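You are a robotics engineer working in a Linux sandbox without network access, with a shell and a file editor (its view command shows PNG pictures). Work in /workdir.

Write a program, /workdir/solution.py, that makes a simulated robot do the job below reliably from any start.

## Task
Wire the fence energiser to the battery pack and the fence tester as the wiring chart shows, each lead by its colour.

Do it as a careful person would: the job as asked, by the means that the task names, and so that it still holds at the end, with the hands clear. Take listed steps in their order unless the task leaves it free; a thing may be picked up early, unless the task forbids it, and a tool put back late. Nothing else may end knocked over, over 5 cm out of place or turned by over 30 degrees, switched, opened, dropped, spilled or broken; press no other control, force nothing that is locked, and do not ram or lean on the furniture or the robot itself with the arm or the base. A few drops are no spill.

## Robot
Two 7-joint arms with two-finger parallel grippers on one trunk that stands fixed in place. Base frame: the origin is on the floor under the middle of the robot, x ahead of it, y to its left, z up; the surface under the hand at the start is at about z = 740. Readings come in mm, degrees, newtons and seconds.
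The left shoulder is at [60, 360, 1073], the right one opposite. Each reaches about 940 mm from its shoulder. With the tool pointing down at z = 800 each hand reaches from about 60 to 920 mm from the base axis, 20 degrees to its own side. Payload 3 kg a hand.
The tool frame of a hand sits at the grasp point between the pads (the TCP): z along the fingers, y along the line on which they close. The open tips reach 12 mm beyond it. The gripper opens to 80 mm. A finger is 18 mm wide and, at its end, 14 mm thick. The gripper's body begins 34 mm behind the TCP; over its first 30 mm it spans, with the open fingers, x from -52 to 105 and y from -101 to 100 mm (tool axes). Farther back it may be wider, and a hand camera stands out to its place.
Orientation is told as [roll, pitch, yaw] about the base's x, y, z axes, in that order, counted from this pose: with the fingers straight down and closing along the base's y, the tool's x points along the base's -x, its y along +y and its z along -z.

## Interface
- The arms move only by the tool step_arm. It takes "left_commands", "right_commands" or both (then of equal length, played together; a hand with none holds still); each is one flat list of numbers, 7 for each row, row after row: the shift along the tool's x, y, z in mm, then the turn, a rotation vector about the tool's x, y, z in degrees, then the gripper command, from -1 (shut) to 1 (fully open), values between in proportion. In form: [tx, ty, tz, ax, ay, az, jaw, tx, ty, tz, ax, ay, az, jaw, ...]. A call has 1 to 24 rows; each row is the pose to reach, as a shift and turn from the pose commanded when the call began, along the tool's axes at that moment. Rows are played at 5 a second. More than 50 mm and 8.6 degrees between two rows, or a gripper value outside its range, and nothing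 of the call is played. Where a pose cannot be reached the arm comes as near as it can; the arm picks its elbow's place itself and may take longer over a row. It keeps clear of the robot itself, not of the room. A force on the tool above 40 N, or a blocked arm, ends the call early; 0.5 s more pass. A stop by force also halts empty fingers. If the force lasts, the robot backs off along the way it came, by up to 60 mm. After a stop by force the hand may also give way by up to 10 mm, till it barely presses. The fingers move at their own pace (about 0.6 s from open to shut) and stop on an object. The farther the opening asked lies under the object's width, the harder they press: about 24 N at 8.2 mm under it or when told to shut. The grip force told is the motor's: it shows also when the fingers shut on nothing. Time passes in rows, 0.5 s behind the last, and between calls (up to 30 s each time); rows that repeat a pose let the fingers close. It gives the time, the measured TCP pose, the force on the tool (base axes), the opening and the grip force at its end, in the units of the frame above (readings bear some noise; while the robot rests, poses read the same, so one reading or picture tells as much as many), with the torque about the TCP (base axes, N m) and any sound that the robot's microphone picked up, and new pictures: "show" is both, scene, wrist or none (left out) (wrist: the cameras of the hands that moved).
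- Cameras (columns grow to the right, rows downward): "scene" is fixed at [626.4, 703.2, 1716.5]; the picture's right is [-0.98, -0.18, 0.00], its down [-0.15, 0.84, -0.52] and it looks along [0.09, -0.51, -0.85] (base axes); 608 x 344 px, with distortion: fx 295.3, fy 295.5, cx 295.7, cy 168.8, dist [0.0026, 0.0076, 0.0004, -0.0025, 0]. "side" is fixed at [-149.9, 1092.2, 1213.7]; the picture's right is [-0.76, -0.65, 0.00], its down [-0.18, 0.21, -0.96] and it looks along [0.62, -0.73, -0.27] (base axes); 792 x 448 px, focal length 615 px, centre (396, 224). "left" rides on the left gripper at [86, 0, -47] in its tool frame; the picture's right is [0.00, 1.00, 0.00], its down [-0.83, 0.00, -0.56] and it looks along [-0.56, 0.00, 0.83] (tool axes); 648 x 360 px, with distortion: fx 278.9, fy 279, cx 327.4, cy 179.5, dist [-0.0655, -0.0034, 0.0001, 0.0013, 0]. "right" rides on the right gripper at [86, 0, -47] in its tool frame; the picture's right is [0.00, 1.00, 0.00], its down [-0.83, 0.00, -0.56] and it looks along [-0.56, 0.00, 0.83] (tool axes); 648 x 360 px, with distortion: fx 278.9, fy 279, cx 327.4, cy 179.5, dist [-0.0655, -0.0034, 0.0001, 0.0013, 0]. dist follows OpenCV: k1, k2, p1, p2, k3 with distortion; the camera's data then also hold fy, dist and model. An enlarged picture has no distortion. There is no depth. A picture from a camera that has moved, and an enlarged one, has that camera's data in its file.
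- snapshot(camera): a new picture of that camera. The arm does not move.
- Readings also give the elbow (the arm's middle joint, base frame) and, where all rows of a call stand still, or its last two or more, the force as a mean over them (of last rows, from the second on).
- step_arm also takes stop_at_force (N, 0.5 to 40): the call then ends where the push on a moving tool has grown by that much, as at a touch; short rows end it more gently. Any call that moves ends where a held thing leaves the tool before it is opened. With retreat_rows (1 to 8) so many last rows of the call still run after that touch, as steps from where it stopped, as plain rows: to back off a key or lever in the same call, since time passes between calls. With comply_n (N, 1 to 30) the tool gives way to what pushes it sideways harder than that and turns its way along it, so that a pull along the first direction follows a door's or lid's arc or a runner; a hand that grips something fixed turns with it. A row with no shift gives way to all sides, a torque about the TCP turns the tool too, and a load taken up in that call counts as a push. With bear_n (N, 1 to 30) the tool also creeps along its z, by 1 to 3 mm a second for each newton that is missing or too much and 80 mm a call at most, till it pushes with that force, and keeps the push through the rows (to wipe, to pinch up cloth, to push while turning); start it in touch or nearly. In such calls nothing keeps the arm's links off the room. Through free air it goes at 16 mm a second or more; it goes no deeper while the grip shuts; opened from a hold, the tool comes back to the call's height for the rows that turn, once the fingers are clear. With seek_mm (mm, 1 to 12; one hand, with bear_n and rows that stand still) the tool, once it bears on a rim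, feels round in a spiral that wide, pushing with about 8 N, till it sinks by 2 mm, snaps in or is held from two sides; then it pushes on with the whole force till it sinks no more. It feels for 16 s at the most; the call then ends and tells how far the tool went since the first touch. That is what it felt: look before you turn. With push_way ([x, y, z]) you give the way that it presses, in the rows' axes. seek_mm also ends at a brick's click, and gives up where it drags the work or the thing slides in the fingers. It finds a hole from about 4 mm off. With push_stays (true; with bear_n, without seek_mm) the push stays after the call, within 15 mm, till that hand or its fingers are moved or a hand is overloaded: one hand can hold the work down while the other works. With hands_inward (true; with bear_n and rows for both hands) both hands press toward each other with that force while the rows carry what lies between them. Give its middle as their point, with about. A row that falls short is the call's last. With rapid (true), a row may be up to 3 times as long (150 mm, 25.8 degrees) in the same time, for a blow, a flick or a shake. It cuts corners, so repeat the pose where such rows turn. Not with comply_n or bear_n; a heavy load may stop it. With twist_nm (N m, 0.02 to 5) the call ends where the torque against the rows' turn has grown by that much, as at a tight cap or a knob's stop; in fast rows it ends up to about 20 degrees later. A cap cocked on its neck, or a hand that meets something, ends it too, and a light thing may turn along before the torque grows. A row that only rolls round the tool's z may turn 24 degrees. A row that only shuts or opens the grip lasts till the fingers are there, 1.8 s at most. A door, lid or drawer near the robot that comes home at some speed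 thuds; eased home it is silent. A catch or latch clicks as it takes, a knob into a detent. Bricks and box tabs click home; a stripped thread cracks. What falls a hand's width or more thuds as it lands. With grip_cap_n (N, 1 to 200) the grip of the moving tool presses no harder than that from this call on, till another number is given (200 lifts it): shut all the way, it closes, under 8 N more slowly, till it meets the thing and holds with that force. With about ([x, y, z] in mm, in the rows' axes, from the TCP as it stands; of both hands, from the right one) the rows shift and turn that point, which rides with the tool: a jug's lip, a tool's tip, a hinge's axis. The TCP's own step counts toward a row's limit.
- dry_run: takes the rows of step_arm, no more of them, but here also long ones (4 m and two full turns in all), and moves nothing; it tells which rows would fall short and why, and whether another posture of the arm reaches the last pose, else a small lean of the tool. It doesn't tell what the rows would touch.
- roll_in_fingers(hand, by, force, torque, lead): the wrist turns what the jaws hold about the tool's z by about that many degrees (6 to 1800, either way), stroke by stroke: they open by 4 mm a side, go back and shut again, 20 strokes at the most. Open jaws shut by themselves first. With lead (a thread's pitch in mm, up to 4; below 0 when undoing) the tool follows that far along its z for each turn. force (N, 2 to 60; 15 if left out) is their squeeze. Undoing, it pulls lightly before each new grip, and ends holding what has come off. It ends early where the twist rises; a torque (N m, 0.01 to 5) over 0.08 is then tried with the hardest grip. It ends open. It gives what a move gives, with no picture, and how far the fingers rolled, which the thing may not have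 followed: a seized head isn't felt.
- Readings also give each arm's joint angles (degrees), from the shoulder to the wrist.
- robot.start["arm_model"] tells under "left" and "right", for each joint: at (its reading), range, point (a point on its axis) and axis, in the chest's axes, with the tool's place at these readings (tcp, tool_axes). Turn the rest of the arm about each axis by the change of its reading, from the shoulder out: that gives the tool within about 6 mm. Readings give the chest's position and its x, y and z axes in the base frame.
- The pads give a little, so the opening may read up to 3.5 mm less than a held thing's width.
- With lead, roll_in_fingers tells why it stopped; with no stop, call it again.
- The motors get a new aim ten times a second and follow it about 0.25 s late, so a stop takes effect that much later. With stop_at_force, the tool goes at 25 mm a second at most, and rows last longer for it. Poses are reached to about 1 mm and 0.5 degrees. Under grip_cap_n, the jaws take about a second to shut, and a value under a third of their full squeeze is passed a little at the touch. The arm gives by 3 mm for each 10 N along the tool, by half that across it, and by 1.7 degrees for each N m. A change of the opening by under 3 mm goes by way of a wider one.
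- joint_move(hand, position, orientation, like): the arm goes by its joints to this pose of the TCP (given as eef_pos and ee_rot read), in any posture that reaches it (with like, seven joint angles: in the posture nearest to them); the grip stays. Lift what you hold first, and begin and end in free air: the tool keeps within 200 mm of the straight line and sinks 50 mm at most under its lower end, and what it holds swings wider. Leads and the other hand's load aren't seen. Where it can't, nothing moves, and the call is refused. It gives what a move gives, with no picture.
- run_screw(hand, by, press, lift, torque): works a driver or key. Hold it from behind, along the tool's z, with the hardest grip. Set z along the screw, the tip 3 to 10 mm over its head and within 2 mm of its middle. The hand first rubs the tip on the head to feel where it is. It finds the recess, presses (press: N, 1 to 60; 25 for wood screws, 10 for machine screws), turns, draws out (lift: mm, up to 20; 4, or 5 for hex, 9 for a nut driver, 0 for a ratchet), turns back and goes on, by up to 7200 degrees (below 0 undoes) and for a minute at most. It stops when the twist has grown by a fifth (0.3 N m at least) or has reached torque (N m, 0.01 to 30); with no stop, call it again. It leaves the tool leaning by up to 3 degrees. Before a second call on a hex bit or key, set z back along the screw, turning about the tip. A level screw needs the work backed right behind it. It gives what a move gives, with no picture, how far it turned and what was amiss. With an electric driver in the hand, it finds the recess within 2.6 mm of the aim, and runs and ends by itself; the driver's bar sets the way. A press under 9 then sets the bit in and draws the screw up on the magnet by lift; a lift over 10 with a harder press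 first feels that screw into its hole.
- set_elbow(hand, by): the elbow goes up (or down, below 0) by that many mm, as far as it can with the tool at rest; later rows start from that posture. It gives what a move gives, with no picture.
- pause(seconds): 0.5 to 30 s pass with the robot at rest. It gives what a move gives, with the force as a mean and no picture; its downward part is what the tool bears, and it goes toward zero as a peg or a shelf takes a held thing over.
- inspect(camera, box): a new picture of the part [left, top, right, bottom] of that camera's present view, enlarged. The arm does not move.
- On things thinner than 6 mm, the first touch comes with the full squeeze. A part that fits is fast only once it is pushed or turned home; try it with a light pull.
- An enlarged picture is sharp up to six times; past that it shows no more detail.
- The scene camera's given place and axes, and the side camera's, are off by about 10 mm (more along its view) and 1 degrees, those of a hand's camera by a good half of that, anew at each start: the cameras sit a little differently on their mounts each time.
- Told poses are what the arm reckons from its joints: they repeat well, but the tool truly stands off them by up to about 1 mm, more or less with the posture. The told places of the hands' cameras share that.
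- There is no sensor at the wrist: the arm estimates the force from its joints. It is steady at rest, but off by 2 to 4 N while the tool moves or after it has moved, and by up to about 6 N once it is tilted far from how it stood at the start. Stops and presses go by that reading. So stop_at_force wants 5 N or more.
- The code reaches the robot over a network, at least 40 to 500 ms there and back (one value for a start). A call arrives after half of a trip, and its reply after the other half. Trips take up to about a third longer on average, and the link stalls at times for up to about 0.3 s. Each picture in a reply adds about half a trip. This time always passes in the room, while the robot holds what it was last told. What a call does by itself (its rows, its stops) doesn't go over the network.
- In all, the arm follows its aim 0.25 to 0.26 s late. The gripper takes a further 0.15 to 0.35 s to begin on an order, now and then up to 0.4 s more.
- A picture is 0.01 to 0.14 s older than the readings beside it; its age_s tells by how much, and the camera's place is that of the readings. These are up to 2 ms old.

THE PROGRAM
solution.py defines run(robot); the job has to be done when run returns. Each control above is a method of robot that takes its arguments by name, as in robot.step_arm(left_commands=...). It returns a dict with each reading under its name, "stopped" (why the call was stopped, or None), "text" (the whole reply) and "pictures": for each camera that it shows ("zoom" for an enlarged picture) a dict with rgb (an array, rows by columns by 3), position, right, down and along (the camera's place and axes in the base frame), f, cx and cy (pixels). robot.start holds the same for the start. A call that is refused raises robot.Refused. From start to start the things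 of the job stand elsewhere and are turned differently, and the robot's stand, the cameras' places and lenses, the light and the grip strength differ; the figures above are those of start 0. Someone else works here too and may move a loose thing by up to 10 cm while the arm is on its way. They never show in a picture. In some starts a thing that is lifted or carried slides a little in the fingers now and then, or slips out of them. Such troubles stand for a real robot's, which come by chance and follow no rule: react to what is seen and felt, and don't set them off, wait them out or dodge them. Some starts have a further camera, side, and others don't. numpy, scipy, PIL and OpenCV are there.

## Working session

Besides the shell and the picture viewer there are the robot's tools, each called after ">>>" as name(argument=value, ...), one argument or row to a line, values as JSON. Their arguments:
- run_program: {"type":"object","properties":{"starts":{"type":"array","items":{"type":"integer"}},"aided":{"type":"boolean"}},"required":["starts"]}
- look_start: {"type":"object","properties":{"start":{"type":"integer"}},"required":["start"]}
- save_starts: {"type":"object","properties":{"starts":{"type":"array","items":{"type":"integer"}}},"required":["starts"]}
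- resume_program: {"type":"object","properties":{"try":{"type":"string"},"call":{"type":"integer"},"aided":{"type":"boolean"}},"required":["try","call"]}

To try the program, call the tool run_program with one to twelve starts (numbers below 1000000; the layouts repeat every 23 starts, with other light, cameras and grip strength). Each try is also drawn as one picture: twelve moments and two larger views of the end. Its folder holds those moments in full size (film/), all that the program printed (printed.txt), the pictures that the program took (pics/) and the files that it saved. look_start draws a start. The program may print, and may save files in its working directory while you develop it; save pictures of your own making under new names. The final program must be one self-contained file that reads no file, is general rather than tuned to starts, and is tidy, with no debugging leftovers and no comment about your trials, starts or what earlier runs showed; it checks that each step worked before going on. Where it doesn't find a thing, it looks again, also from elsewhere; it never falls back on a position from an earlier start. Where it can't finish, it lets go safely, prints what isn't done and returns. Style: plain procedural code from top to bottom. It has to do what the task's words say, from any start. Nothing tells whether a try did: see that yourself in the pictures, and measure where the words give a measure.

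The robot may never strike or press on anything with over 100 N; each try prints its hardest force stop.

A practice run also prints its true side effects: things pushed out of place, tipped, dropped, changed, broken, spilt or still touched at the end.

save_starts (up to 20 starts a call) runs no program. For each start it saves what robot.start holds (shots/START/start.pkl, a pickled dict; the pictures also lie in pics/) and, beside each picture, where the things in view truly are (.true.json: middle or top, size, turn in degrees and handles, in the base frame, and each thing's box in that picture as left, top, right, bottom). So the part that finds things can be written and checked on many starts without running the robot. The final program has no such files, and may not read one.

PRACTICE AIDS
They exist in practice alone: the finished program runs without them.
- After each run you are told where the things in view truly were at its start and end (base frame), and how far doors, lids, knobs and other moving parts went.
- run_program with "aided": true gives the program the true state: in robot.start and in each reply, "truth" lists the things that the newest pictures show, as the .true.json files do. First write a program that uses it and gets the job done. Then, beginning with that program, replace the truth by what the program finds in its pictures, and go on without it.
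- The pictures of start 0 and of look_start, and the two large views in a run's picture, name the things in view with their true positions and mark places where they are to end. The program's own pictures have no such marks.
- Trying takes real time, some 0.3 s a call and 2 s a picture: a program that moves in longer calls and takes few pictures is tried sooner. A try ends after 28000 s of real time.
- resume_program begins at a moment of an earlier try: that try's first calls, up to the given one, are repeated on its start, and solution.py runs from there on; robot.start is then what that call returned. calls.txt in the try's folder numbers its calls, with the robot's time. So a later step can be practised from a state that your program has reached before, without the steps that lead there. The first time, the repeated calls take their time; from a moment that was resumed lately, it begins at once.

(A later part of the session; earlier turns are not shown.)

```bash
cd /workdir && cat src/10_camera.py src/20_units.py
```

```text
# ---------------------------------------------------------------- pictures

def make_view(picture, hand, reading):
    """A hand camera's picture with its lens, its told place and the fingers masked out."""
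    across, down = picture["f"], picture.get("fy", picture["f"])
    view = {
        "hand": hand,
        "rgb": np.ascontiguousarray(picture["rgb"], np.uint8),
        "lens": np.array([[across, 0, picture["cx"] - 0.5], [0, down, picture["cy"] - 0.5], [0, 0, 1]]),
        "dist": np.array(picture.get("dist", np.zeros(5)), float),
        "position": np.array(picture["position"], float),
        "axes": np.column_stack([picture["right"], picture["down"], picture["along"]]),
        "tool": told_pose(reading, hand),
    }
    view["open"] = np.ones(view["rgb"].shape[:2], np.uint8)
    tcp, axes = view["tool"]
    gap = reading[hand + "_width"] / 2
    for side in (-1, 1):
        outline = [(-2, 15), (17, 15), (30, -22), (-2, -22), (30, -34), (-2, -34)]
        corners = np.array([[x, side * (gap + y), z] for x in (-12, 12) for y, z in outline])
        pixels = project(view, tcp + corners @ axes.T)
        cv2.fillConvexPoly(view["open"], cv2.convexHull(pixels[pixels[:, 1] > 0].astype(np.int32)), 0)
    return view


def camera_frame(view):
    """Place and axes of the camera, corrected for how it sits on its mount."""
    mount = STATE["mount"][view["hand"]]
    turn = Rotation.from_rotvec(mount[3:], degrees=True).as_matrix()
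    return view["position"] + view["axes"] @ mount[:3], view["axes"] @ turn


def project(view, points):
    """Pixels of base-frame points; far outside the picture for what the lens cannot show."""
    origin, axes = camera_frame(view)
    local = (np.asarray(points, float) - origin) @ axes
    depth = np.maximum(local[..., 2], 1e-3)
    x, y = local[..., 0] / depth, local[..., 1] / depth
    k1, k2, p1, p2, k3 = view["dist"]
    r2 = np.minimum(x * x + y * y, 3.0)
    radial = 1 + r2 * (k1 + r2 * (k2 + r2 * k3))
    u = x * radial + 2 * p1 * x * y + p2 * (r2 + 2 * x * x)
    v = y * radial + p1 * (r2 + 2 * y * y) + 2 * p2 * x * y
    lens = view["lens"]
    pixels = np.stack([lens[0, 0] * u + lens[0, 2], lens[1, 1] * v + lens[1, 2]], -1)
    return np.where((r2 < 3.0)[..., None], pixels, -1000.0)


def on_level(view, pixels, height):
    """Where the rays through these pixels meet the level plane at that height."""
    origin, axes = camera_frame(view)
    stop = (cv2.TERM_CRITERIA_COUNT, 20, 0)
    pixels = np.asarray(pixels, float).reshape(-1, 1, 2)
    flat = cv2.undistortPointsIter(pixels, view["lens"], view["dist"], None, None, stop)
    rays = np.column_stack([flat.reshape(-1, 2), np.ones(len(flat))]) @ axes.T
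    return origin + rays * ((height - origin[2]) / rays[:, 2:])


def sample(view, points, image=None):
    """The picture's values at a grid of base-frame points, and which of them it shows."""
    pixels = project(view, points).astype(np.float32)
    image = view["rgb"] if image is None else image
    values = cv2.remap(image.astype(np.float32), pixels, None, cv2.INTER_LINEAR, borderMode=cv2.BORDER_REPLICATE)
    return values, cv2.remap(view["open"], pixels, None, cv2.INTER_NEAREST) > 0


def level_grid(corner, shape, height, pitch=1.0):
    """Points of a level map whose rows run along x and whose columns run along y."""
    rows, columns = np.indices(shape)
    return np.stack([corner[0] + rows * pitch, corner[1] + columns * pitch, np.full(shape, float(height))], -1)


def disc(diameter):
    return cv2.getStructuringElement(cv2.MORPH_ELLIPSE, (diameter, diameter))


def grain_matches(views, corner, reach):
    """Pixel pairs at which two views show the same patch of the table's grain."""
    grid = level_grid(corner, (MAP_SHAPE[0] // 2, MAP_SHAPE[1] // 2), TABLE_Z, 2.0)
    maps = []
    for view in views:
        grey = cv2.GaussianBlur(np.log(view["rgb"].mean(2, dtype=np.float32) + 8), (0, 0), 1.0)
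        flat, seen = sample(view, grid, grey)
        bare = cv2.erode((seen & looks_bare(sample(view, grid, tints(view))[0])).astype(np.float32), disc(5))
        mean = cv2.GaussianBlur(flat * bare, (0, 0), 5) / (cv2.GaussianBlur(bare, (0, 0), 5) + 1e-6)
        maps.append((np.clip(flat - mean, -0.15, 0.15) * bare, cv2.blur(bare, (25, 25)) > 0.6))
    matches = []
    edge = 12 + reach
    for a, b in itertools.combinations(range(len(views)), 2):
        pairs = []
        for row, column in itertools.product(*(range(edge, size - edge, 10) for size in grid.shape[:2])):
            if not (maps[a][1][row, column] and maps[b][1][row, column]):
                continue
            patch = maps[a][0][row - 12:row + 13, column - 12:column + 13]
            window = maps[b][0][row - edge:row + edge + 1, column - edge:column + edge + 1]
            score = cv2.matchTemplate(window, patch, cv2.TM_CCOEFF_NORMED)
            i, j = np.unravel_index(score.argmax(), score.shape)
            if score[i, j] > 0.6 and 0 < i < 2 * reach and 0 < j < 2 * reach:
                peak = np.array([i + peak_offset(score[i - 1:i + 2, j]), j + peak_offset(score[i, j - 1:j + 2])])
                pairs.append([grid[row, column], grid[row, column] + 2.0 * np.append(peak - reach, 0)])
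        if pairs:
            pairs = np.array(pairs)
            matches.append((views[a], project(views[a], pairs[:, 0]), views[b], project(views[b], pairs[:, 1])))
    return matches


def peak_offset(three):
    """Where the parabola through three samples peaks, from the middle one."""
    return (three[0] - three[2]) / (2 * min(three[0] - 2 * three[1] + three[2], -1e-9))


def best_fit(fits):
    """The fit with the highest score, which is its first item."""
    return max(fits, key=lambda fit: fit[0])


def calibrate(hand, views, corner):
    """Finds how the camera sits on its mount: the table's grain must agree in all views."""
    def misfit(mount):
        STATE["mount"][hand] = mount
        gaps = np.vstack([on_level(a, at_a, TABLE_Z) - on_level(b, at_b, TABLE_Z) for a, at_a, b, at_b in matches])
        return np.concatenate([gaps[:, :2].ravel(), mount[:3] / 12, mount[3:] / 1.2])

    for reach in (16, 3):
        matches = grain_matches(views, corner, reach)
        for scale in (4.0, 0.7):
            fit = least_squares(misfit, STATE["mount"][hand], loss="cauchy", f_scale=scale)
            STATE["mount"][hand] = fit.x
    return np.sum(np.abs(fit.fun) < 1.0) > 80


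def tints(view):
    """The tint of every pixel against that of the bare table, which takes out exposure and colour cast."""
    if "tints" not in view:
        red, green, blue = cv2.split(np.log(cv2.GaussianBlur(view["rgb"].astype(np.float32), (0, 0), 0.7) + 8))
        image = np.dstack([red - green, green - blue, green])
        woody = (view["open"] > 0) & (np.abs(image[..., :2] - WOOD_TINT[:2]) < [0.13, 0.25]).all(2)
        view["tints"] = image - np.float32(np.median(image[woody], 0) if woody.sum() > 500 else WOOD_TINT)
    return view["tints"]


def looks_bare(image):
    """Where an image of tints shows a bare table top."""
    redness, yellowness, light = cv2.split(cv2.GaussianBlur(image[..., :3], (0, 0), 1.0))
    return (np.abs(redness) < 0.13) & (np.abs(yellowness) < 0.2) & (light > -0.75)

# ---------------------------------------------------------------- the three units

def face_template(name, pitch):
    """How a unit's face looks from 6 to 86 mm above the table, columns running along y."""
    unit = UNITS[name]
    rows, columns = np.indices((80, unit["width"] - 6))
    up, across = rows + 6.5, columns - columns.mean()
    image = np.full(rows.shape + (3,), unit["tint"], np.float32)
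    image[(np.abs(across) < unit["panel"] / 2) & (up > 20) & (up < 76)] = PANEL_TINT
    for offset in unit["sockets"].values():
        radius = np.hypot(across - offset, up - 39.5)
        image[(radius > 2.5) & (radius < 9.5)] = RING_TINT
        image[(np.abs(across - offset) < 21) & (up > 60) & (up < 70)] = LETTERING_TINT
    image = cv2.GaussianBlur(image, (0, 0), 1.0)
    return cv2.resize(image, None, fx=1 / pitch, fy=1 / pitch, interpolation=cv2.INTER_AREA)


def match_face(view, template, pitch, middle, yaw, reach):
    """Slides a face's template along one upright plane: the best score and the face's middle there."""
    rows, columns = np.indices((template.shape[0], template.shape[1] + 2 * reach))
    across = (columns - columns.mean()) * pitch
    points = middle + across[..., None] * ahead(yaw + 90) + (6 + (rows[..., None] + 0.5) * pitch) * UP
    image, seen = sample(view, points, tints(view))
    image[~seen] = LETTERING_TINT
    image[..., 0] = np.minimum(image[..., 0], 0.15)
    score = cv2.matchTemplate(image, template, cv2.TM_CCOEFF_NORMED)[0]
    best = 1 + score[1:-1].argmax()
    left = (best - reach + np.clip(peak_offset(score[best - 1:best + 2]), -1, 1)) * pitch
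    return score[best], middle + left * ahead(yaw + 90), yaw


def find_unit(view, name, near, yaw=0.0):
    """The foot of a unit's face and its heading, searched up to 12 cm round a place."""
    coarse, fine = face_template(name, 4), face_template(name, 1)
    rough = best_fit(match_face(view, coarse, 4, near + [shift, 0, 0], yaw + turn, 32)
                     for shift in range(-120, 121, 3) for turn in range(-24, 25, 3))
    score, middle, yaw = best_fit(match_face(view, fine, 1, *start, 6) for start in (rough[1:], (near, yaw)))
    for step in (1.5, 0.8, 0.4):
        score, middle, yaw = best_fit(match_face(view, fine, 1, middle + shift * ahead(yaw), yaw + turn, 6)
                                      for shift, turn in itertools.product(step * np.arange(-2, 3), repeat=2))
    return {"middle": middle, "yaw": yaw, "score": score}


def unit_corners(name, depth=(0, 100), grown=0):
    """The four corners on the table of a unit's body, or of a slice of it behind its face."""
    unit = STATE["units"][name]
    half = UNITS[name]["width"] / 2 + grown
    outline = [(depth[0] - grown, -half), (depth[0] - grown, half), (depth[1] + grown, half), (depth[1] + grown, -half)]
    return unit["middle"] + np.array(outline) @ [ahead(unit["yaw"]), ahead(unit["yaw"] + 90)]


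def socket_pose(socket):
    """The mouth of a socket, and the heading along which a plug goes in."""
    name, label = socket
    unit = STATE["units"][name]
    foot = unit["middle"] + UNITS[name]["sockets"][label] * ahead(unit["yaw"] + 90)
    return foot + (SOCKET_Z - TABLE_Z) * UP, unit["yaw"]


def seating_gap(view, socket):
    """How far a plug stands out from home, told by how much of the socket's pale ring shows behind its barrel."""
    mouth, yaw = socket_pose(socket)
    sight = mouth - camera_frame(view)[0]
    slide = sight / (sight @ ahead(yaw)) - ahead(yaw)
    way = slide / np.linalg.norm(slide)
    along, across = np.mgrid[-13:12:0.25, -2:2.1:0.5]
    image, _ = sample(view, mouth + along[..., None] * way + across[..., None] * np.cross(way, ahead(yaw)))
    pale = image.min(2).mean(1)
    shown = 0.25 * np.sum(pale > (pale[:36].max() + pale.min()) / 2)
    return (shown - RING_MARGIN) / np.linalg.norm(slide)
```

>>> run_program(
  starts=[461,462,463,465,466,468,469,470,471,473,475,476],
)

```text
start 461: the program ran to its end; ended at 648 s after 250 calls; force stops 0; side effects: none; picture: runs/022_start461/film.png
truly, at the start (base frame, mm): red lead middle [644.0, 449.0, 743.0]; red plug middle [762.0, 488.0, 746.0], turned -87.0 degrees; red plug middle [765.0, 420.0, 746.0], turned -87.0 degrees; black lead middle [737.0, 633.0, 743.0]; black plug middle [856.0, 596.0, 746.0], turned -123.0 degrees; black plug middle [818.0, 539.0, 746.0], turned -123.0 degrees; green lead middle [575.0, -31.0, 742.0]; green plug middle [697.0, -18.0, 746.0], turned -100.0 degrees; green plug middle [686.0, -84.0, 746.0], turned -100.0 degrees; orange lead middle [580.0, -196.0, 742.0]; orange plug middle [701.0, -171.0, 746.0], turned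 -94.0 degrees; orange plug middle [696.0, -238.0, 746.0], turned -94.0 degrees; battery pack middle [795.0, 330.0, 811.0], turned -90.0 degrees; fence tester middle [795.0, -30.0, 795.0], turned -90.0 degrees; fence energiser middle [795.0, 150.0, 800.0], turned -90.0 degrees
truly, at the end (base frame, mm): red lead middle [618.0, 288.0, 759.0]; red plug middle [733.0, 356.0, 780.0], turned -90.0 degrees; red plug middle [733.0, 225.0, 780.0], turned -90.0 degrees; black lead middle [618.0, 239.0, 760.0]; black plug middle [733.0, 304.0, 780.0], turned -90.0 degrees; black plug middle [733.0, 176.0, 780.0], turned -90.0 degrees; green lead middle [622.0, 35.0, 760.0]; green plug middle [733.0, 124.0, 780.0], turned -90.0 degrees; green plug middle [733.0, -56.0, 780.0], turned -90.0 degrees; orange lead middle [617.0, 42.0, 761.0]; orange plug middle [733.0, 75.0, 780.0], turned -90.0 degrees; orange plug middle [733.0, -4.0, 780.0], turned -90.0 degrees; label middle [788.0, 745.0, 815.0], turned -90.0 degrees; battery pack middle [796.0, 330.0, 811.0], turned -90.0 degrees; fence tester middle [796.0, -30.0, 795.0], turned -90.0 degrees; follower middle [755.0, -450.0, 760.0], turned -90.0 degrees

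start 462: the program ran to its end; ended at 692 s after 287 calls; force stops 1, the hardest at 40 N; side effects: none; picture: runs/022_start462/film.png
truly, at the start (base frame, mm): red lead middle [728.0, 383.0, 743.0]; red plug middle [832.0, 448.0, 746.0], turned -71.0 degrees; red plug middle [853.0, 383.0, 746.0], turned -71.0 degrees; black lead middle [763.0, 523.0, 743.0]; black plug middle [866.0, 591.0, 746.0], turned -73.0 degrees; black plug middle [886.0, 526.0, 746.0], turned -73.0 degrees; green lead middle [588.0, -226.0, 743.0]; green plug middle [708.0, -196.0, 746.0], turned -92.0 degrees; green plug middle [705.0, -264.0, 747.0], turned -92.0 degrees; orange lead middle [693.0, -284.0, 743.0]; orange plug middle [787.0, -205.0, 746.0], turned -66.0 degrees; orange plug middle [815.0, -267.0, 746.0], turned -66.0 degrees; battery pack middle [791.0, 287.0, 811.0], turned -87.0 degrees; fence tester middle [781.0, -86.0, 795.0], turned -88.0 degrees; fence energiser middle [795.0, 100.0, 800.0], turned -90.0 degrees
truly, at the end (base frame, mm): red lead middle [615.0, 238.0, 759.0]; red plug middle [726.0, 309.0, 780.0], turned -86.0 degrees; red plug middle [733.0, 175.0, 780.0], turned -90.0 degrees; black lead middle [616.0, 186.0, 760.0]; black plug middle [730.0, 257.0, 780.0], turned -86.0 degrees; black plug middle [733.0, 126.0, 780.0], turned -90.0 degrees; green lead middle [622.0, -18.0, 759.0]; green plug middle [733.0, 73.0, 780.0], turned -90.0 degrees; green plug middle [733.0, -111.0, 780.0], turned -91.0 degrees; orange lead middle [616.0, -14.0, 760.0]; orange plug middle [733.0, 25.0, 780.0], turned -90.0 degrees; orange plug middle [733.0, -60.0, 780.0], turned -89.0 degrees; label middle [788.0, 695.0, 815.0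], turned -90.0 degrees; battery pack middle [791.0, 287.0, 811.0], turned -86.0 degrees; fence tester middle [796.0, -85.0, 795.0], turned -90.0 degrees; follower middle [755.0, -500.0, 760.0], turned -90.0 degrees

start 463: the program ran to its end; ended at 533 s after 231 calls; force stops 0; side effects: none; picture: runs/022_start463/film.png
truly, at the start (base frame, mm): red lead middle [635.0, 371.0, 743.0]; red plug middle [739.0, 439.0, 746.0], turned -73.0 degrees; red plug middle [759.0, 374.0, 746.0], turned -73.0 degrees; black lead middle [587.0, 561.0, 742.0]; black plug middle [710.0, 547.0, 746.0], turned -112.0 degrees; black plug middle [684.0, 485.0, 746.0], turned -112.0 degrees; green lead middle [576.0, -27.0, 742.0]; green plug middle [691.0, -72.0, 746.0], turned -127.0 degrees; green plug middle [650.0, -126.0, 746.0], turned -127.0 degrees; orange lead middle [632.0, -354.0, 743.0]; orange plug middle [728.0, -277.0, 746.0], turned -67.0 degrees; orange plug middle [754.0, -340.0, 746.0], turned -67.0 degrees; battery pack middle [795.0, 280.0, 811.0], turned -90.0 degrees; fence tester middle [795.0, -80.0, 795.0], turned -90.0 degrees; fence energiser middle [795.0, 100.0, 800.0], turned -90.0 degrees
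truly, at the end (base frame, mm): red lead middle [618.0, 239.0, 759.0]; red plug middle [732.0, 305.0, 780.0], turned -90.0 degrees; red plug middle [733.0, 175.0, 780.0], turned -90.0 degrees; black lead middle [617.0, 188.0, 761.0]; black plug middle [732.0, 253.0, 780.0], turned -90.0 degrees; black plug middle [733.0, 126.0, 780.0], turned -90.0 degrees; green lead middle [622.0, -15.0, 759.0]; green plug middle [733.0, 74.0, 780.0], turned -90.0 degrees; green plug middle [733.0, -106.0, 780.0], turned -90.0 degrees; orange lead middle [616.0, -10.0, 760.0]; orange plug middle [733.0, 25.0, 780.0], turned -90.0 degrees; orange plug middle [733.0, -54.0, 780.0], turned -90.0 degrees; label middle [788.0, 695.0, 815.0], turned -90.0 degrees; battery pack middle [795.0, 279.0, 811.0], turned -90.0 degrees; fence tester middle [796.0, -80.0, 795.0], turned -90.0 degrees; follower middle [755.0, -500.0, 760.0], turned -90.0 degrees

start 465: the program ran to its end; ended at 585 s after 252 calls; force stops 0; side effects: none; picture: runs/022_start465/film.png
truly, at the start (base frame, mm): red lead middle [793.0, 427.0, 743.0]; red plug middle [908.0, 473.0, 746.0], turned -84.0 degrees; red plug middle [915.0, 405.0, 746.0], turned -84.0 degrees; black lead middle [639.0, 552.0, 743.0]; black plug middle [762.0, 563.0, 746.0], turned -101.0 degrees; black plug middle [750.0, 497.0, 746.0], turned -101.0 degrees; green lead middle [600.0, -283.0, 744.0]; green plug middle [685.0, -189.0, 746.0], turned -55.0 degrees; green plug middle [713.0, -244.0, 747.0], turned -60.0 degrees; orange lead middle [687.0, -323.0, 743.0]; orange plug middle [797.0, -268.0, 746.0], turned -80.0 degrees; orange plug middle [810.0, -335.0, 746.0], turned -79.0 degrees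; fence tester middle [795.0, -80.0, 795.0], turned -90.0 degrees; fence energiser middle [795.0, 100.0, 800.0], turned -90.0 degrees
truly, at the end (base frame, mm): red lead middle [617.0, 238.0, 759.0]; red plug middle [731.0, 309.0, 780.0], turned -91.0 degrees; red plug middle [733.0, 175.0, 780.0], turned -90.0 degrees; black lead middle [616.0, 191.0, 760.0]; black plug middle [730.0, 257.0, 780.0], turned -91.0 degrees; black plug middle [733.0, 126.0, 780.0], turned -90.0 degrees; green lead middle [622.0, -14.0, 759.0]; green plug middle [733.0, 74.0, 780.0], turned -90.0 degrees; green plug middle [733.0, -106.0, 780.0], turned -90.0 degrees; orange lead middle [616.0, -12.0, 760.0]; orange plug middle [733.0, 25.0, 780.0], turned -90.0 degrees; orange plug middle [733.0, -54.0, 780.0], turned -90.0 degrees; label middle [788.0, 695.0, 815.0], turned -90.0 degrees; battery pack middle [794.0, 281.0, 811.0], turned -91.0 degrees; fence tester middle [796.0, -80.0, 795.0], turned -90.0 degrees; follower middle [755.0, -500.0, 760.0], turned -90.0 degrees

start 466: the program ran to its end; ended at 708 s after 300 calls; force stops 0; side effects: none; picture: runs/022_start466/film.png
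truly, at the start (base frame, mm): red lead middle [786.0, 407.0, 743.0]; red plug middle [892.0, 471.0, 746.0], turned -75.0 degrees; red plug middle [910.0, 406.0, 746.0], turned -75.0 degrees; black lead middle [656.0, 459.0, 743.0]; black plug middle [775.0, 492.0, 746.0], turned -90.0 degrees; black plug middle [775.0, 424.0, 747.0], turned -90.0 degrees; green lead middle [785.0, -210.0, 743.0]; green plug middle [908.0, -201.0, 746.0], turned -102.0 degrees; green plug middle [894.0, -268.0, 746.0], turned -102.0 degrees; orange lead middle [625.0, -345.0, 743.0]; orange plug middle [737.0, -293.0, 746.0], turned -81.0 degrees; orange plug middle [748.0, -360.0, 746.0], turned -81.0 degrees; fence tester middle [795.0, -80.0, 795.0], turned -90.0 degrees; battery pack middle [780.0, 281.0, 811.0], turned -91.0 degrees; fence energiser middle [795.0, 100.0, 800.0], turned -90.0 degrees; follower middle [755.0, -500.0, 760.0], turned -90.0 degrees
truly, at the end (base frame, mm): red lead middle [611.0, 231.0, 759.0]; red plug middle [717.0, 307.0, 780.0], turned -90.0 degrees; red plug middle [733.0, 175.0, 780.0], turned -90.0 degrees; black lead middle [611.0, 185.0, 758.0]; black plug middle [717.0, 255.0, 780.0], turned -90.0 degrees; black plug middle [733.0, 126.0, 780.0], turned -90.0 degrees; green lead middle [622.0, -13.0, 759.0]; green plug middle [733.0, 74.0, 780.0], turned -90.0 degrees; green plug middle [733.0, -106.0, 780.0], turned -91.0 degrees; orange lead middle [616.0, -8.0, 761.0]; orange plug middle [733.0, 25.0, 780.0], turned -90.0 degrees; orange plug middle [733.0, -54.0, 780.0], turned -90.0 degrees; label middle [788.0, 695.0, 815.0], turned -90.0 degrees; battery pack middle [780.0, 281.0, 811.0], turned -90.0 degrees; fence tester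 middle [796.0, -80.0, 795.0], turned -90.0 degrees; follower middle [755.0, -500.0, 760.0], turned -90.0 degrees

start 468: the program ran to its end; ended at 720 s after 276 calls; force stops 0; side effects: none; picture: runs/022_start468/film.png
truly, at the start (base frame, mm): red lead middle [633.0, 397.0, 743.0]; red plug middle [746.0, 448.0, 746.0], turned -82.0 degrees; red plug middle [755.0, 380.0, 746.0], turned -82.0 degrees; black lead middle [795.0, 498.0, 743.0]; black plug middle [894.0, 561.0, 746.0], turned -65.0 degrees; black plug middle [923.0, 500.0, 746.0], turned -65.0 degrees; green lead middle [757.0, -172.0, 746.0]; green plug middle [887.0, -175.0, 746.0], turned -126.0 degrees; green plug middle [847.0, -230.0, 746.0], turned -126.0 degrees; orange lead middle [602.0, -261.0, 743.0]; orange plug middle [711.0, -204.0, 746.0], turned -78.0 degrees; orange plug middle [725.0, -270.0, 746.0], turned -78.0 degrees; battery pack middle [776.0, 288.0, 811.0], turned -88.0 degrees; fence energiser middle [789.0, 104.0, 800.0], turned -88.0 degrees; fence tester middle [789.0, -79.0, 795.0], turned -90.0 degrees
truly, at the end (base frame, mm): red lead middle [605.0, 237.0, 757.0]; red plug middle [712.0, 312.0, 780.0], turned -88.0 degrees; red plug middle [726.0, 177.0, 780.0], turned -88.0 degrees; black lead middle [607.0, 193.0, 758.0]; black plug middle [713.0, 260.0, 780.0], turned -89.0 degrees; black plug middle [728.0, 128.0, 780.0], turned -88.0 degrees; green lead middle [624.0, -28.0, 758.0]; green plug middle [730.0, 76.0, 780.0], turned -88.0 degrees; green plug middle [733.0, -103.0, 780.0], turned -90.0 degrees; orange lead middle [616.0, -9.0, 760.0]; orange plug middle [732.0, 27.0, 780.0], turned -88.0 degrees; orange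 plug middle [733.0, -51.0, 780.0], turned -90.0 degrees; battery pack middle [776.0, 288.0, 811.0], turned -88.0 degrees; label middle [788.0, 695.0, 815.0], turned -90.0 degrees; fence tester middle [796.0, -77.0, 795.0], turned -90.0 degrees; follower middle [755.0, -500.0, 760.0], turned -90.0 degrees

start 469: the program ran to its end; ended at 713 s after 272 calls; force stops 0; side effects: none; picture: runs/022_start469/film.png
truly, at the start (base frame, mm): red lead middle [636.0, 401.0, 744.0]; red plug middle [751.0, 448.0, 747.0], turned -81.0 degrees; red plug middle [757.0, 381.0, 746.0], turned -84.0 degrees; black lead middle [745.0, 450.0, 743.0]; black plug middle [856.0, 503.0, 746.0], turned -80.0 degrees; black plug middle [868.0, 436.0, 746.0], turned -81.0 degrees; green lead middle [784.0, -225.0, 743.0]; green plug middle [892.0, -163.0, 746.0], turned -76.0 degrees; green plug middle [908.0, -229.0, 746.0], turned -76.0 degrees; orange lead middle [715.0, -388.0, 743.0]; orange plug middle [791.0, -290.0, 746.0], turned -54.0 degrees; orange plug middle [831.0, -345.0, 746.0], turned -54.0 degrees; fence tester middle [795.0, -80.0, 795.0], turned -90.0 degrees; battery pack middle [795.0, 280.0, 811.0], turned -90.0 degrees; fence energiser middle [795.0, 100.0, 800.0], turned -90.0 degrees; label middle [788.0, 695.0, 815.0], turned -90.0 degrees
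truly, at the end (base frame, mm): red lead middle [618.0, 239.0, 759.0]; red plug middle [733.0, 306.0, 780.0], turned -90.0 degrees; red plug middle [733.0, 175.0, 780.0], turned -90.0 degrees; black lead middle [618.0, 187.0, 760.0]; black plug middle [733.0, 254.0, 780.0], turned -90.0 degrees; black plug middle [733.0, 126.0, 780.0], turned -90.0 degrees; green lead middle [622.0, -14.0, 759.0]; green plug middle [733.0, 74.0, 780.0], turned -90.0 degrees; green plug middle [733.0, -106.0, 780.0], turned -90.0 degrees; orange lead middle [616.0, -12.0, 760.0]; orange plug middle [733.0, 25.0, 780.0], turned -90.0 degrees; orange plug middle [733.0, -54.0, 779.0], turned -90.0 degrees; label middle [788.0, 695.0, 815.0], turned -90.0 degrees; battery pack middle [796.0, 280.0, 811.0], turned -90.0 degrees; fence tester middle [796.0, -80.0, 795.0], turned -90.0 degrees; follower middle [755.0, -500.0, 760.0], turned -90.0 degrees

start 470: the program ran to its end; ended at 720 s after 295 calls; force stops 0; side effects: none; picture: runs/022_start470/film.png
truly, at the start (base frame, mm): red lead middle [756.0, 447.0, 746.0]; red plug middle [885.0, 458.0, 746.0], turned -116.0 degrees; red plug middle [855.0, 397.0, 746.0], turned -116.0 degrees; black lead middle [586.0, 420.0, 742.0]; black plug middle [694.0, 481.0, 746.0], turned -77.0 degrees; black plug middle [710.0, 415.0, 746.0], turned -77.0 degrees; green lead middle [632.0, -215.0, 743.0]; green plug middle [748.0, -171.0, 746.0], turned -85.0 degrees; green plug middle [754.0, -238.0, 746.0], turned -85.0 degrees; orange lead middle [772.0, -356.0, 743.0]; orange plug middle [846.0, -257.0, 746.0], turned -53.0 degrees; orange plug middle [887.0, -311.0, 746.0], turned -53.0 degrees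; fence tester middle [795.0, -80.0, 795.0], turned -90.0 degrees; battery pack middle [791.0, 281.0, 811.0], turned -89.0 degrees; fence energiser middle [795.0, 100.0, 800.0], turned -90.0 degrees
truly, at the end (base frame, mm): red lead middle [618.0, 219.0, 765.0]; red plug middle [727.0, 305.0, 780.0], turned -88.0 degrees; red plug middle [733.0, 175.0, 780.0], turned -90.0 degrees; black lead middle [619.0, 187.0, 772.0]; black plug middle [733.0, 126.0, 780.0], turned -90.0 degrees; black plug middle [729.0, 253.0, 780.0], turned 92.0 degrees; green lead middle [622.0, -12.0, 759.0]; green plug middle [733.0, 73.0, 780.0], turned -90.0 degrees; green plug middle [733.0, -106.0, 780.0], turned -90.0 degrees; orange lead middle [616.0, -14.0, 760.0]; orange plug middle [733.0, 24.0, 780.0], turned -90.0 degrees; orange plug middle [733.0, -54.0, 780.0], turned -90.0 degrees; label middle [788.0, 695.0, 815.0], turned -90.0 degrees; battery pack middle [791.0, 281.0, 811.0], turned -88.0 degrees; fence tester middle [796.0, -80.0, 795.0], turned -90.0 degrees; follower middle [755.0, -500.0, 760.0], turned -90.0 degrees

start 471: the program ran to its end; ended at 654 s after 270 calls; force stops 0; side effects: none; picture: runs/022_start471/film.png
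truly, at the start (base frame, mm): red lead middle [777.0, 394.0, 743.0]; red plug middle [882.0, 461.0, 746.0], turned -73.0 degrees; red plug middle [901.0, 395.0, 746.0], turned -73.0 degrees; black lead middle [596.0, 561.0, 743.0]; black plug middle [718.0, 541.0, 746.0], turned -115.0 degrees; black plug middle [689.0, 480.0, 746.0], turned -115.0 degrees; green lead middle [631.0, -213.0, 743.0]; green plug middle [751.0, -181.0, 746.0], turned -91.0 degrees; green plug middle [750.0, -249.0, 746.0], turned -91.0 degrees; orange lead middle [728.0, -322.0, 743.0]; orange plug middle [839.0, -269.0, 746.0], turned -80.0 degrees; orange plug middle [851.0, -336.0, 746.0], turned -80.0 degrees; battery pack middle [795.0, 280.0, 811.0], turned -90.0 degrees; fence energiser middle [795.0, 100.0, 800.0], turned -90.0 degrees; fence tester middle [795.0, -80.0, 795.0], turned -90.0 degrees
truly, at the end (base frame, mm): red lead middle [618.0, 236.0, 759.0]; red plug middle [732.0, 305.0, 780.0], turned -90.0 degrees; red plug middle [733.0, 175.0, 780.0], turned -90.0 degrees; black lead middle [618.0, 188.0, 759.0]; black plug middle [733.0, 253.0, 779.0], turned -90.0 degrees; black plug middle [733.0, 126.0, 780.0], turned -90.0 degrees; green lead middle [622.0, -15.0, 759.0]; green plug middle [733.0, 74.0, 780.0], turned -90.0 degrees; green plug middle [733.0, -106.0, 780.0], turned -90.0 degrees; orange lead middle [616.0, -14.0, 759.0]; orange plug middle [733.0, 25.0, 780.0], turned -90.0 degrees; orange plug middle [732.0, -54.0, 779.0], turned -90.0 degrees; label middle [788.0, 695.0, 815.0], turned -90.0 degrees; battery pack middle [796.0, 279.0, 811.0], turned -90.0 degrees; fence tester middle [796.0, -80.0, 795.0], turned -90.0 degrees; follower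 middle [755.0, -500.0, 760.0], turned -90.0 degrees

start 473: the program ran to its end; ended at 664 s after 285 calls; force stops 0; side effects: none; picture: runs/022_start473/film.png
truly, at the start (base frame, mm): red lead middle [725.0, 410.0, 743.0]; red plug middle [846.0, 439.0, 746.0], turned -92.0 degrees; red plug middle [843.0, 371.0, 746.0], turned -92.0 degrees; black lead middle [713.0, 557.0, 743.0]; black plug middle [835.0, 580.0, 746.0], turned -95.0 degrees; black plug middle [829.0, 512.0, 746.0], turned -95.0 degrees; green lead middle [603.0, -232.0, 743.0]; green plug middle [719.0, -189.0, 747.0], turned -86.0 degrees; green plug middle [724.0, -257.0, 746.0], turned -86.0 degrees; orange lead middle [718.0, -190.0, 743.0]; orange plug middle [841.0, -178.0, 746.0], turned -101.0 degrees; orange plug middle [828.0, -245.0, 746.0], turned -101.0 degrees; fence tester middle [775.0, -84.0, 795.0], turned -90.0 degrees; fence energiser middle [795.0, 100.0, 800.0], turned -90.0 degrees
truly, at the end (base frame, mm): red lead middle [618.0, 238.0, 759.0]; red plug middle [732.0, 306.0, 780.0], turned -90.0 degrees; red plug middle [733.0, 175.0, 780.0], turned -90.0 degrees; black lead middle [617.0, 189.0, 760.0]; black plug middle [732.0, 254.0, 779.0], turned -91.0 degrees; black plug middle [733.0, 126.0, 780.0], turned -90.0 degrees; green lead middle [621.0, -14.0, 759.0]; green plug middle [733.0, 74.0, 780.0], turned -90.0 degrees; green plug middle [730.0, -108.0, 780.0], turned -92.0 degrees; orange lead middle [616.0, -12.0, 760.0]; orange plug middle [733.0, 25.0, 780.0], turned -90.0 degrees; orange plug middle [732.0, -56.0, 780.0], turned -91.0 degrees; label middle [788.0, 695.0, 815.0], turned -90.0 degrees; fence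 tester middle [794.0, -84.0, 795.0], turned -92.0 degrees; battery pack middle [795.0, 280.0, 811.0], turned -90.0 degrees; follower middle [755.0, -500.0, 760.0], turned -90.0 degrees

start 475: the program ran to its end; ended at 715 s after 288 calls; force stops 0; side effects: none; picture: runs/022_start475/film.png
truly, at the start (base frame, mm): red lead middle [773.0, 478.0, 743.0]; red plug middle [885.0, 530.0, 746.0], turned -81.0 degrees; red plug middle [895.0, 463.0, 746.0], turned -81.0 degrees; black lead middle [624.0, 656.0, 743.0]; black plug middle [747.0, 644.0, 746.0], turned -112.0 degrees; black plug middle [722.0, 581.0, 746.0], turned -112.0 degrees; green lead middle [583.0, -163.0, 742.0]; green plug middle [669.0, -74.0, 746.0], turned -60.0 degrees; green plug middle [703.0, -133.0, 746.0], turned -60.0 degrees; orange lead middle [759.0, -186.0, 743.0]; orange plug middle [884.0, -208.0, 746.0], turned -123.0 degrees; orange plug middle [847.0, -265.0, 746.0], turned -123.0 degrees; battery pack middle [795.0, 330.0, 811.0], turned -90.0 degrees; fence tester middle [795.0, -30.0, 795.0], turned -90.0 degrees; fence energiser middle [795.0, 150.0, 800.0], turned -90.0 degrees
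truly, at the end (base frame, mm): red lead middle [618.0, 286.0, 759.0]; red plug middle [732.0, 355.0, 780.0], turned -89.0 degrees; red plug middle [733.0, 225.0, 780.0], turned -90.0 degrees; black lead middle [617.0, 239.0, 760.0]; black plug middle [732.0, 303.0, 780.0], turned -89.0 degrees; black plug middle [733.0, 176.0, 780.0], turned -90.0 degrees; green lead middle [622.0, 36.0, 760.0]; green plug middle [733.0, 124.0, 780.0], turned -90.0 degrees; green plug middle [733.0, -56.0, 780.0], turned -90.0 degrees; orange lead middle [617.0, 27.0, 760.0]; orange plug middle [733.0, 75.0, 780.0], turned -90.0 degrees; orange plug middle [733.0, -4.0, 780.0], turned -90.0 degrees; label middle [788.0, 745.0, 815.0], turned -90.0 degrees; fence tester middle [796.0, -30.0, 795.0], turned -90.0 degrees; battery pack middle [795.0, 330.0, 811.0], turned -90.0 degrees; follower middle [755.0, -450.0, 760.0], turned -90.0 degrees

start 476: the program ran to its end; ended at 734 s after 289 calls; force stops 0; side effects: none; picture: runs/022_start476/film.png
truly, at the start (base frame, mm): red lead middle [783.0, 470.0, 743.0]; red plug middle [908.0, 458.0, 746.0], turned -116.0 degrees; red plug middle [878.0, 397.0, 746.0], turned -116.0 degrees; black lead middle [638.0, 525.0, 743.0]; black plug middle [740.0, 595.0, 746.0], turned -71.0 degrees; black plug middle [761.0, 531.0, 746.0], turned -71.0 degrees; green lead middle [788.0, -252.0, 743.0]; green plug middle [879.0, -178.0, 746.0], turned -63.0 degrees; green plug middle [910.0, -239.0, 746.0], turned -63.0 degrees; orange lead middle [694.0, -257.0, 743.0]; orange plug middle [817.0, -247.0, 746.0], turned -101.0 degrees; orange plug middle [804.0, -314.0, 746.0], turned -101.0 degrees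; fence tester middle [795.0, -80.0, 795.0], turned -90.0 degrees; battery pack middle [795.0, 280.0, 811.0], turned -90.0 degrees; fence energiser middle [795.0, 100.0, 800.0], turned -90.0 degrees
truly, at the end (base frame, mm): red lead middle [618.0, 230.0, 760.0]; red plug middle [732.0, 306.0, 779.0], turned -90.0 degrees; red plug middle [733.0, 175.0, 780.0], turned -90.0 degrees; black lead middle [618.0, 184.0, 759.0]; black plug middle [732.0, 254.0, 780.0], turned -90.0 degrees; black plug middle [733.0, 126.0, 780.0], turned -90.0 degrees; green lead middle [625.0, -15.0, 760.0]; green plug middle [733.0, 73.0, 780.0], turned -90.0 degrees; green plug middle [733.0, -106.0, 780.0], turned -91.0 degrees; orange lead middle [659.0, 15.0, 767.0]; orange plug middle [733.0, 25.0, 780.0], turned -90.0 degrees; orange plug middle [733.0, -54.0, 780.0], turned -90.0 degrees; label middle [788.0, 695.0, 815.0], turned -90.0 degrees; battery pack middle [795.0, 280.0, 811.0], turned -90.0 degrees; fence tester middle [796.0, -80.0, 795.0], turned -90.0 degrees; follower middle [755.0, -500.0, 760.0], turned -90.0 degrees
```

```bash
cd /workdir && wc -l solution.py && grep -c "DEBUG\|LOG" solution.py; wc -c runs/022_start*/printed.txt; ls runs/022_start462; head -3 runs/022_start462/calls.txt | cut -c1-220; grep -n -i "stop" runs/022_start462/calls.txt | grep -v "stop_at_force" | cut -c1-220 | head; grep -n -i "stopped" runs/022_start462/calls.txt | cut -c1-260 | head
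```

```text
1186 solution.py
0
0 runs/022_start461/printed.txt
0 runs/022_start462/printed.txt
0 runs/022_start463/printed.txt
0 runs/022_start465/printed.txt
0 runs/022_start466/printed.txt
0 runs/022_start468/printed.txt
0 runs/022_start469/printed.txt
0 runs/022_start470/printed.txt
0 runs/022_start471/printed.txt
0 runs/022_start473/printed.txt
0 runs/022_start475/printed.txt
0 runs/022_start476/printed.txt
0 total
calls.txt
film
film.png
pics
printed.txt
solution.py
1 17.5 s joint_move
2 19.0 s step_arm
3 19.2 s snapshot
```

View /workdir/runs/022_start462/film.png

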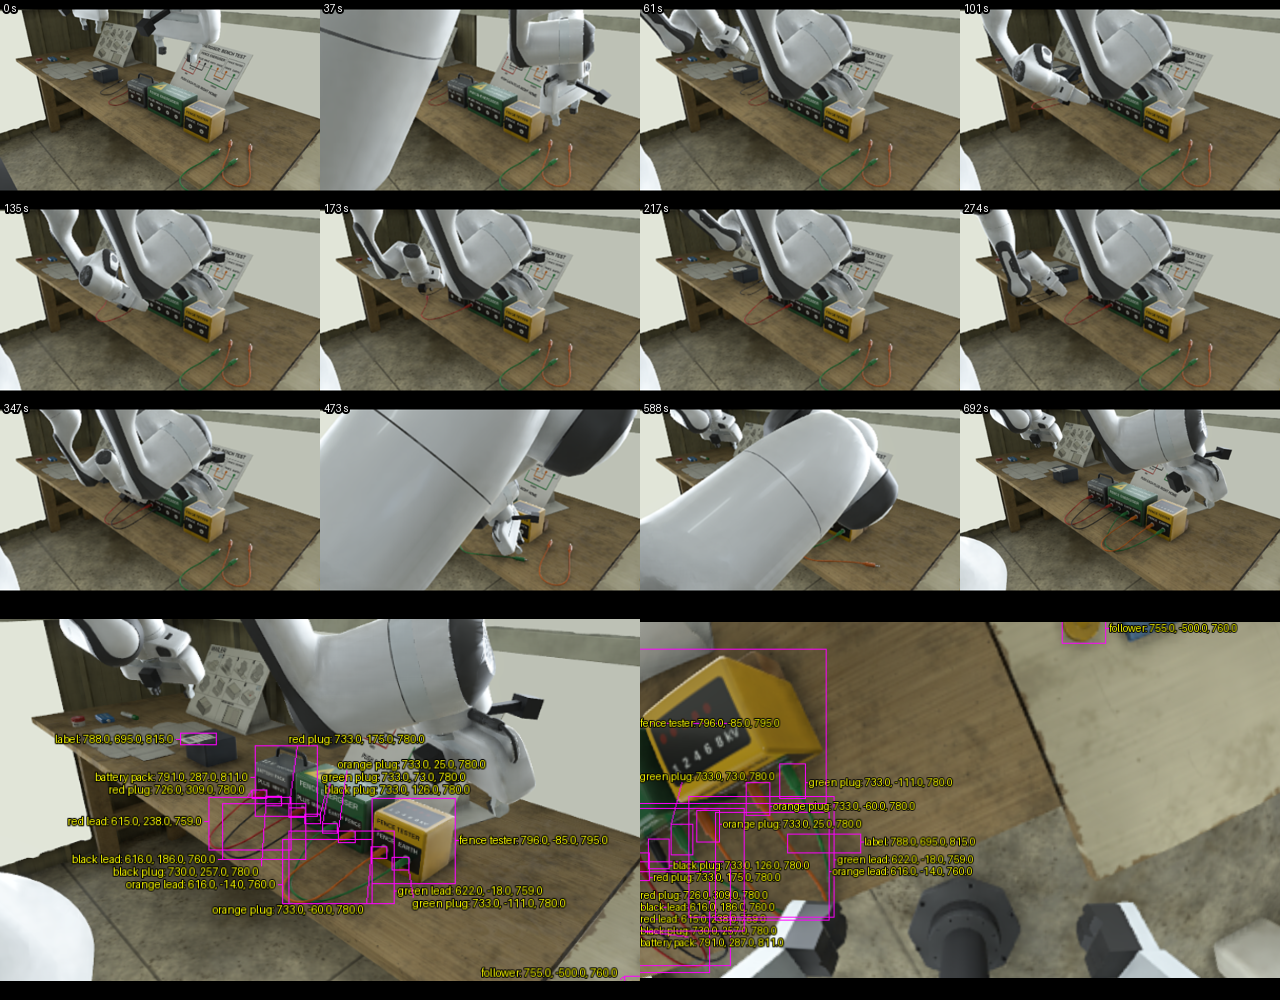

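```bash
cd /workdir && cmp solution.py runs/022_start462/solution.py && echo "same as the tested final build"; ls runs | tail -2
```

```text
same as the tested final build
022_start475
022_start476
```

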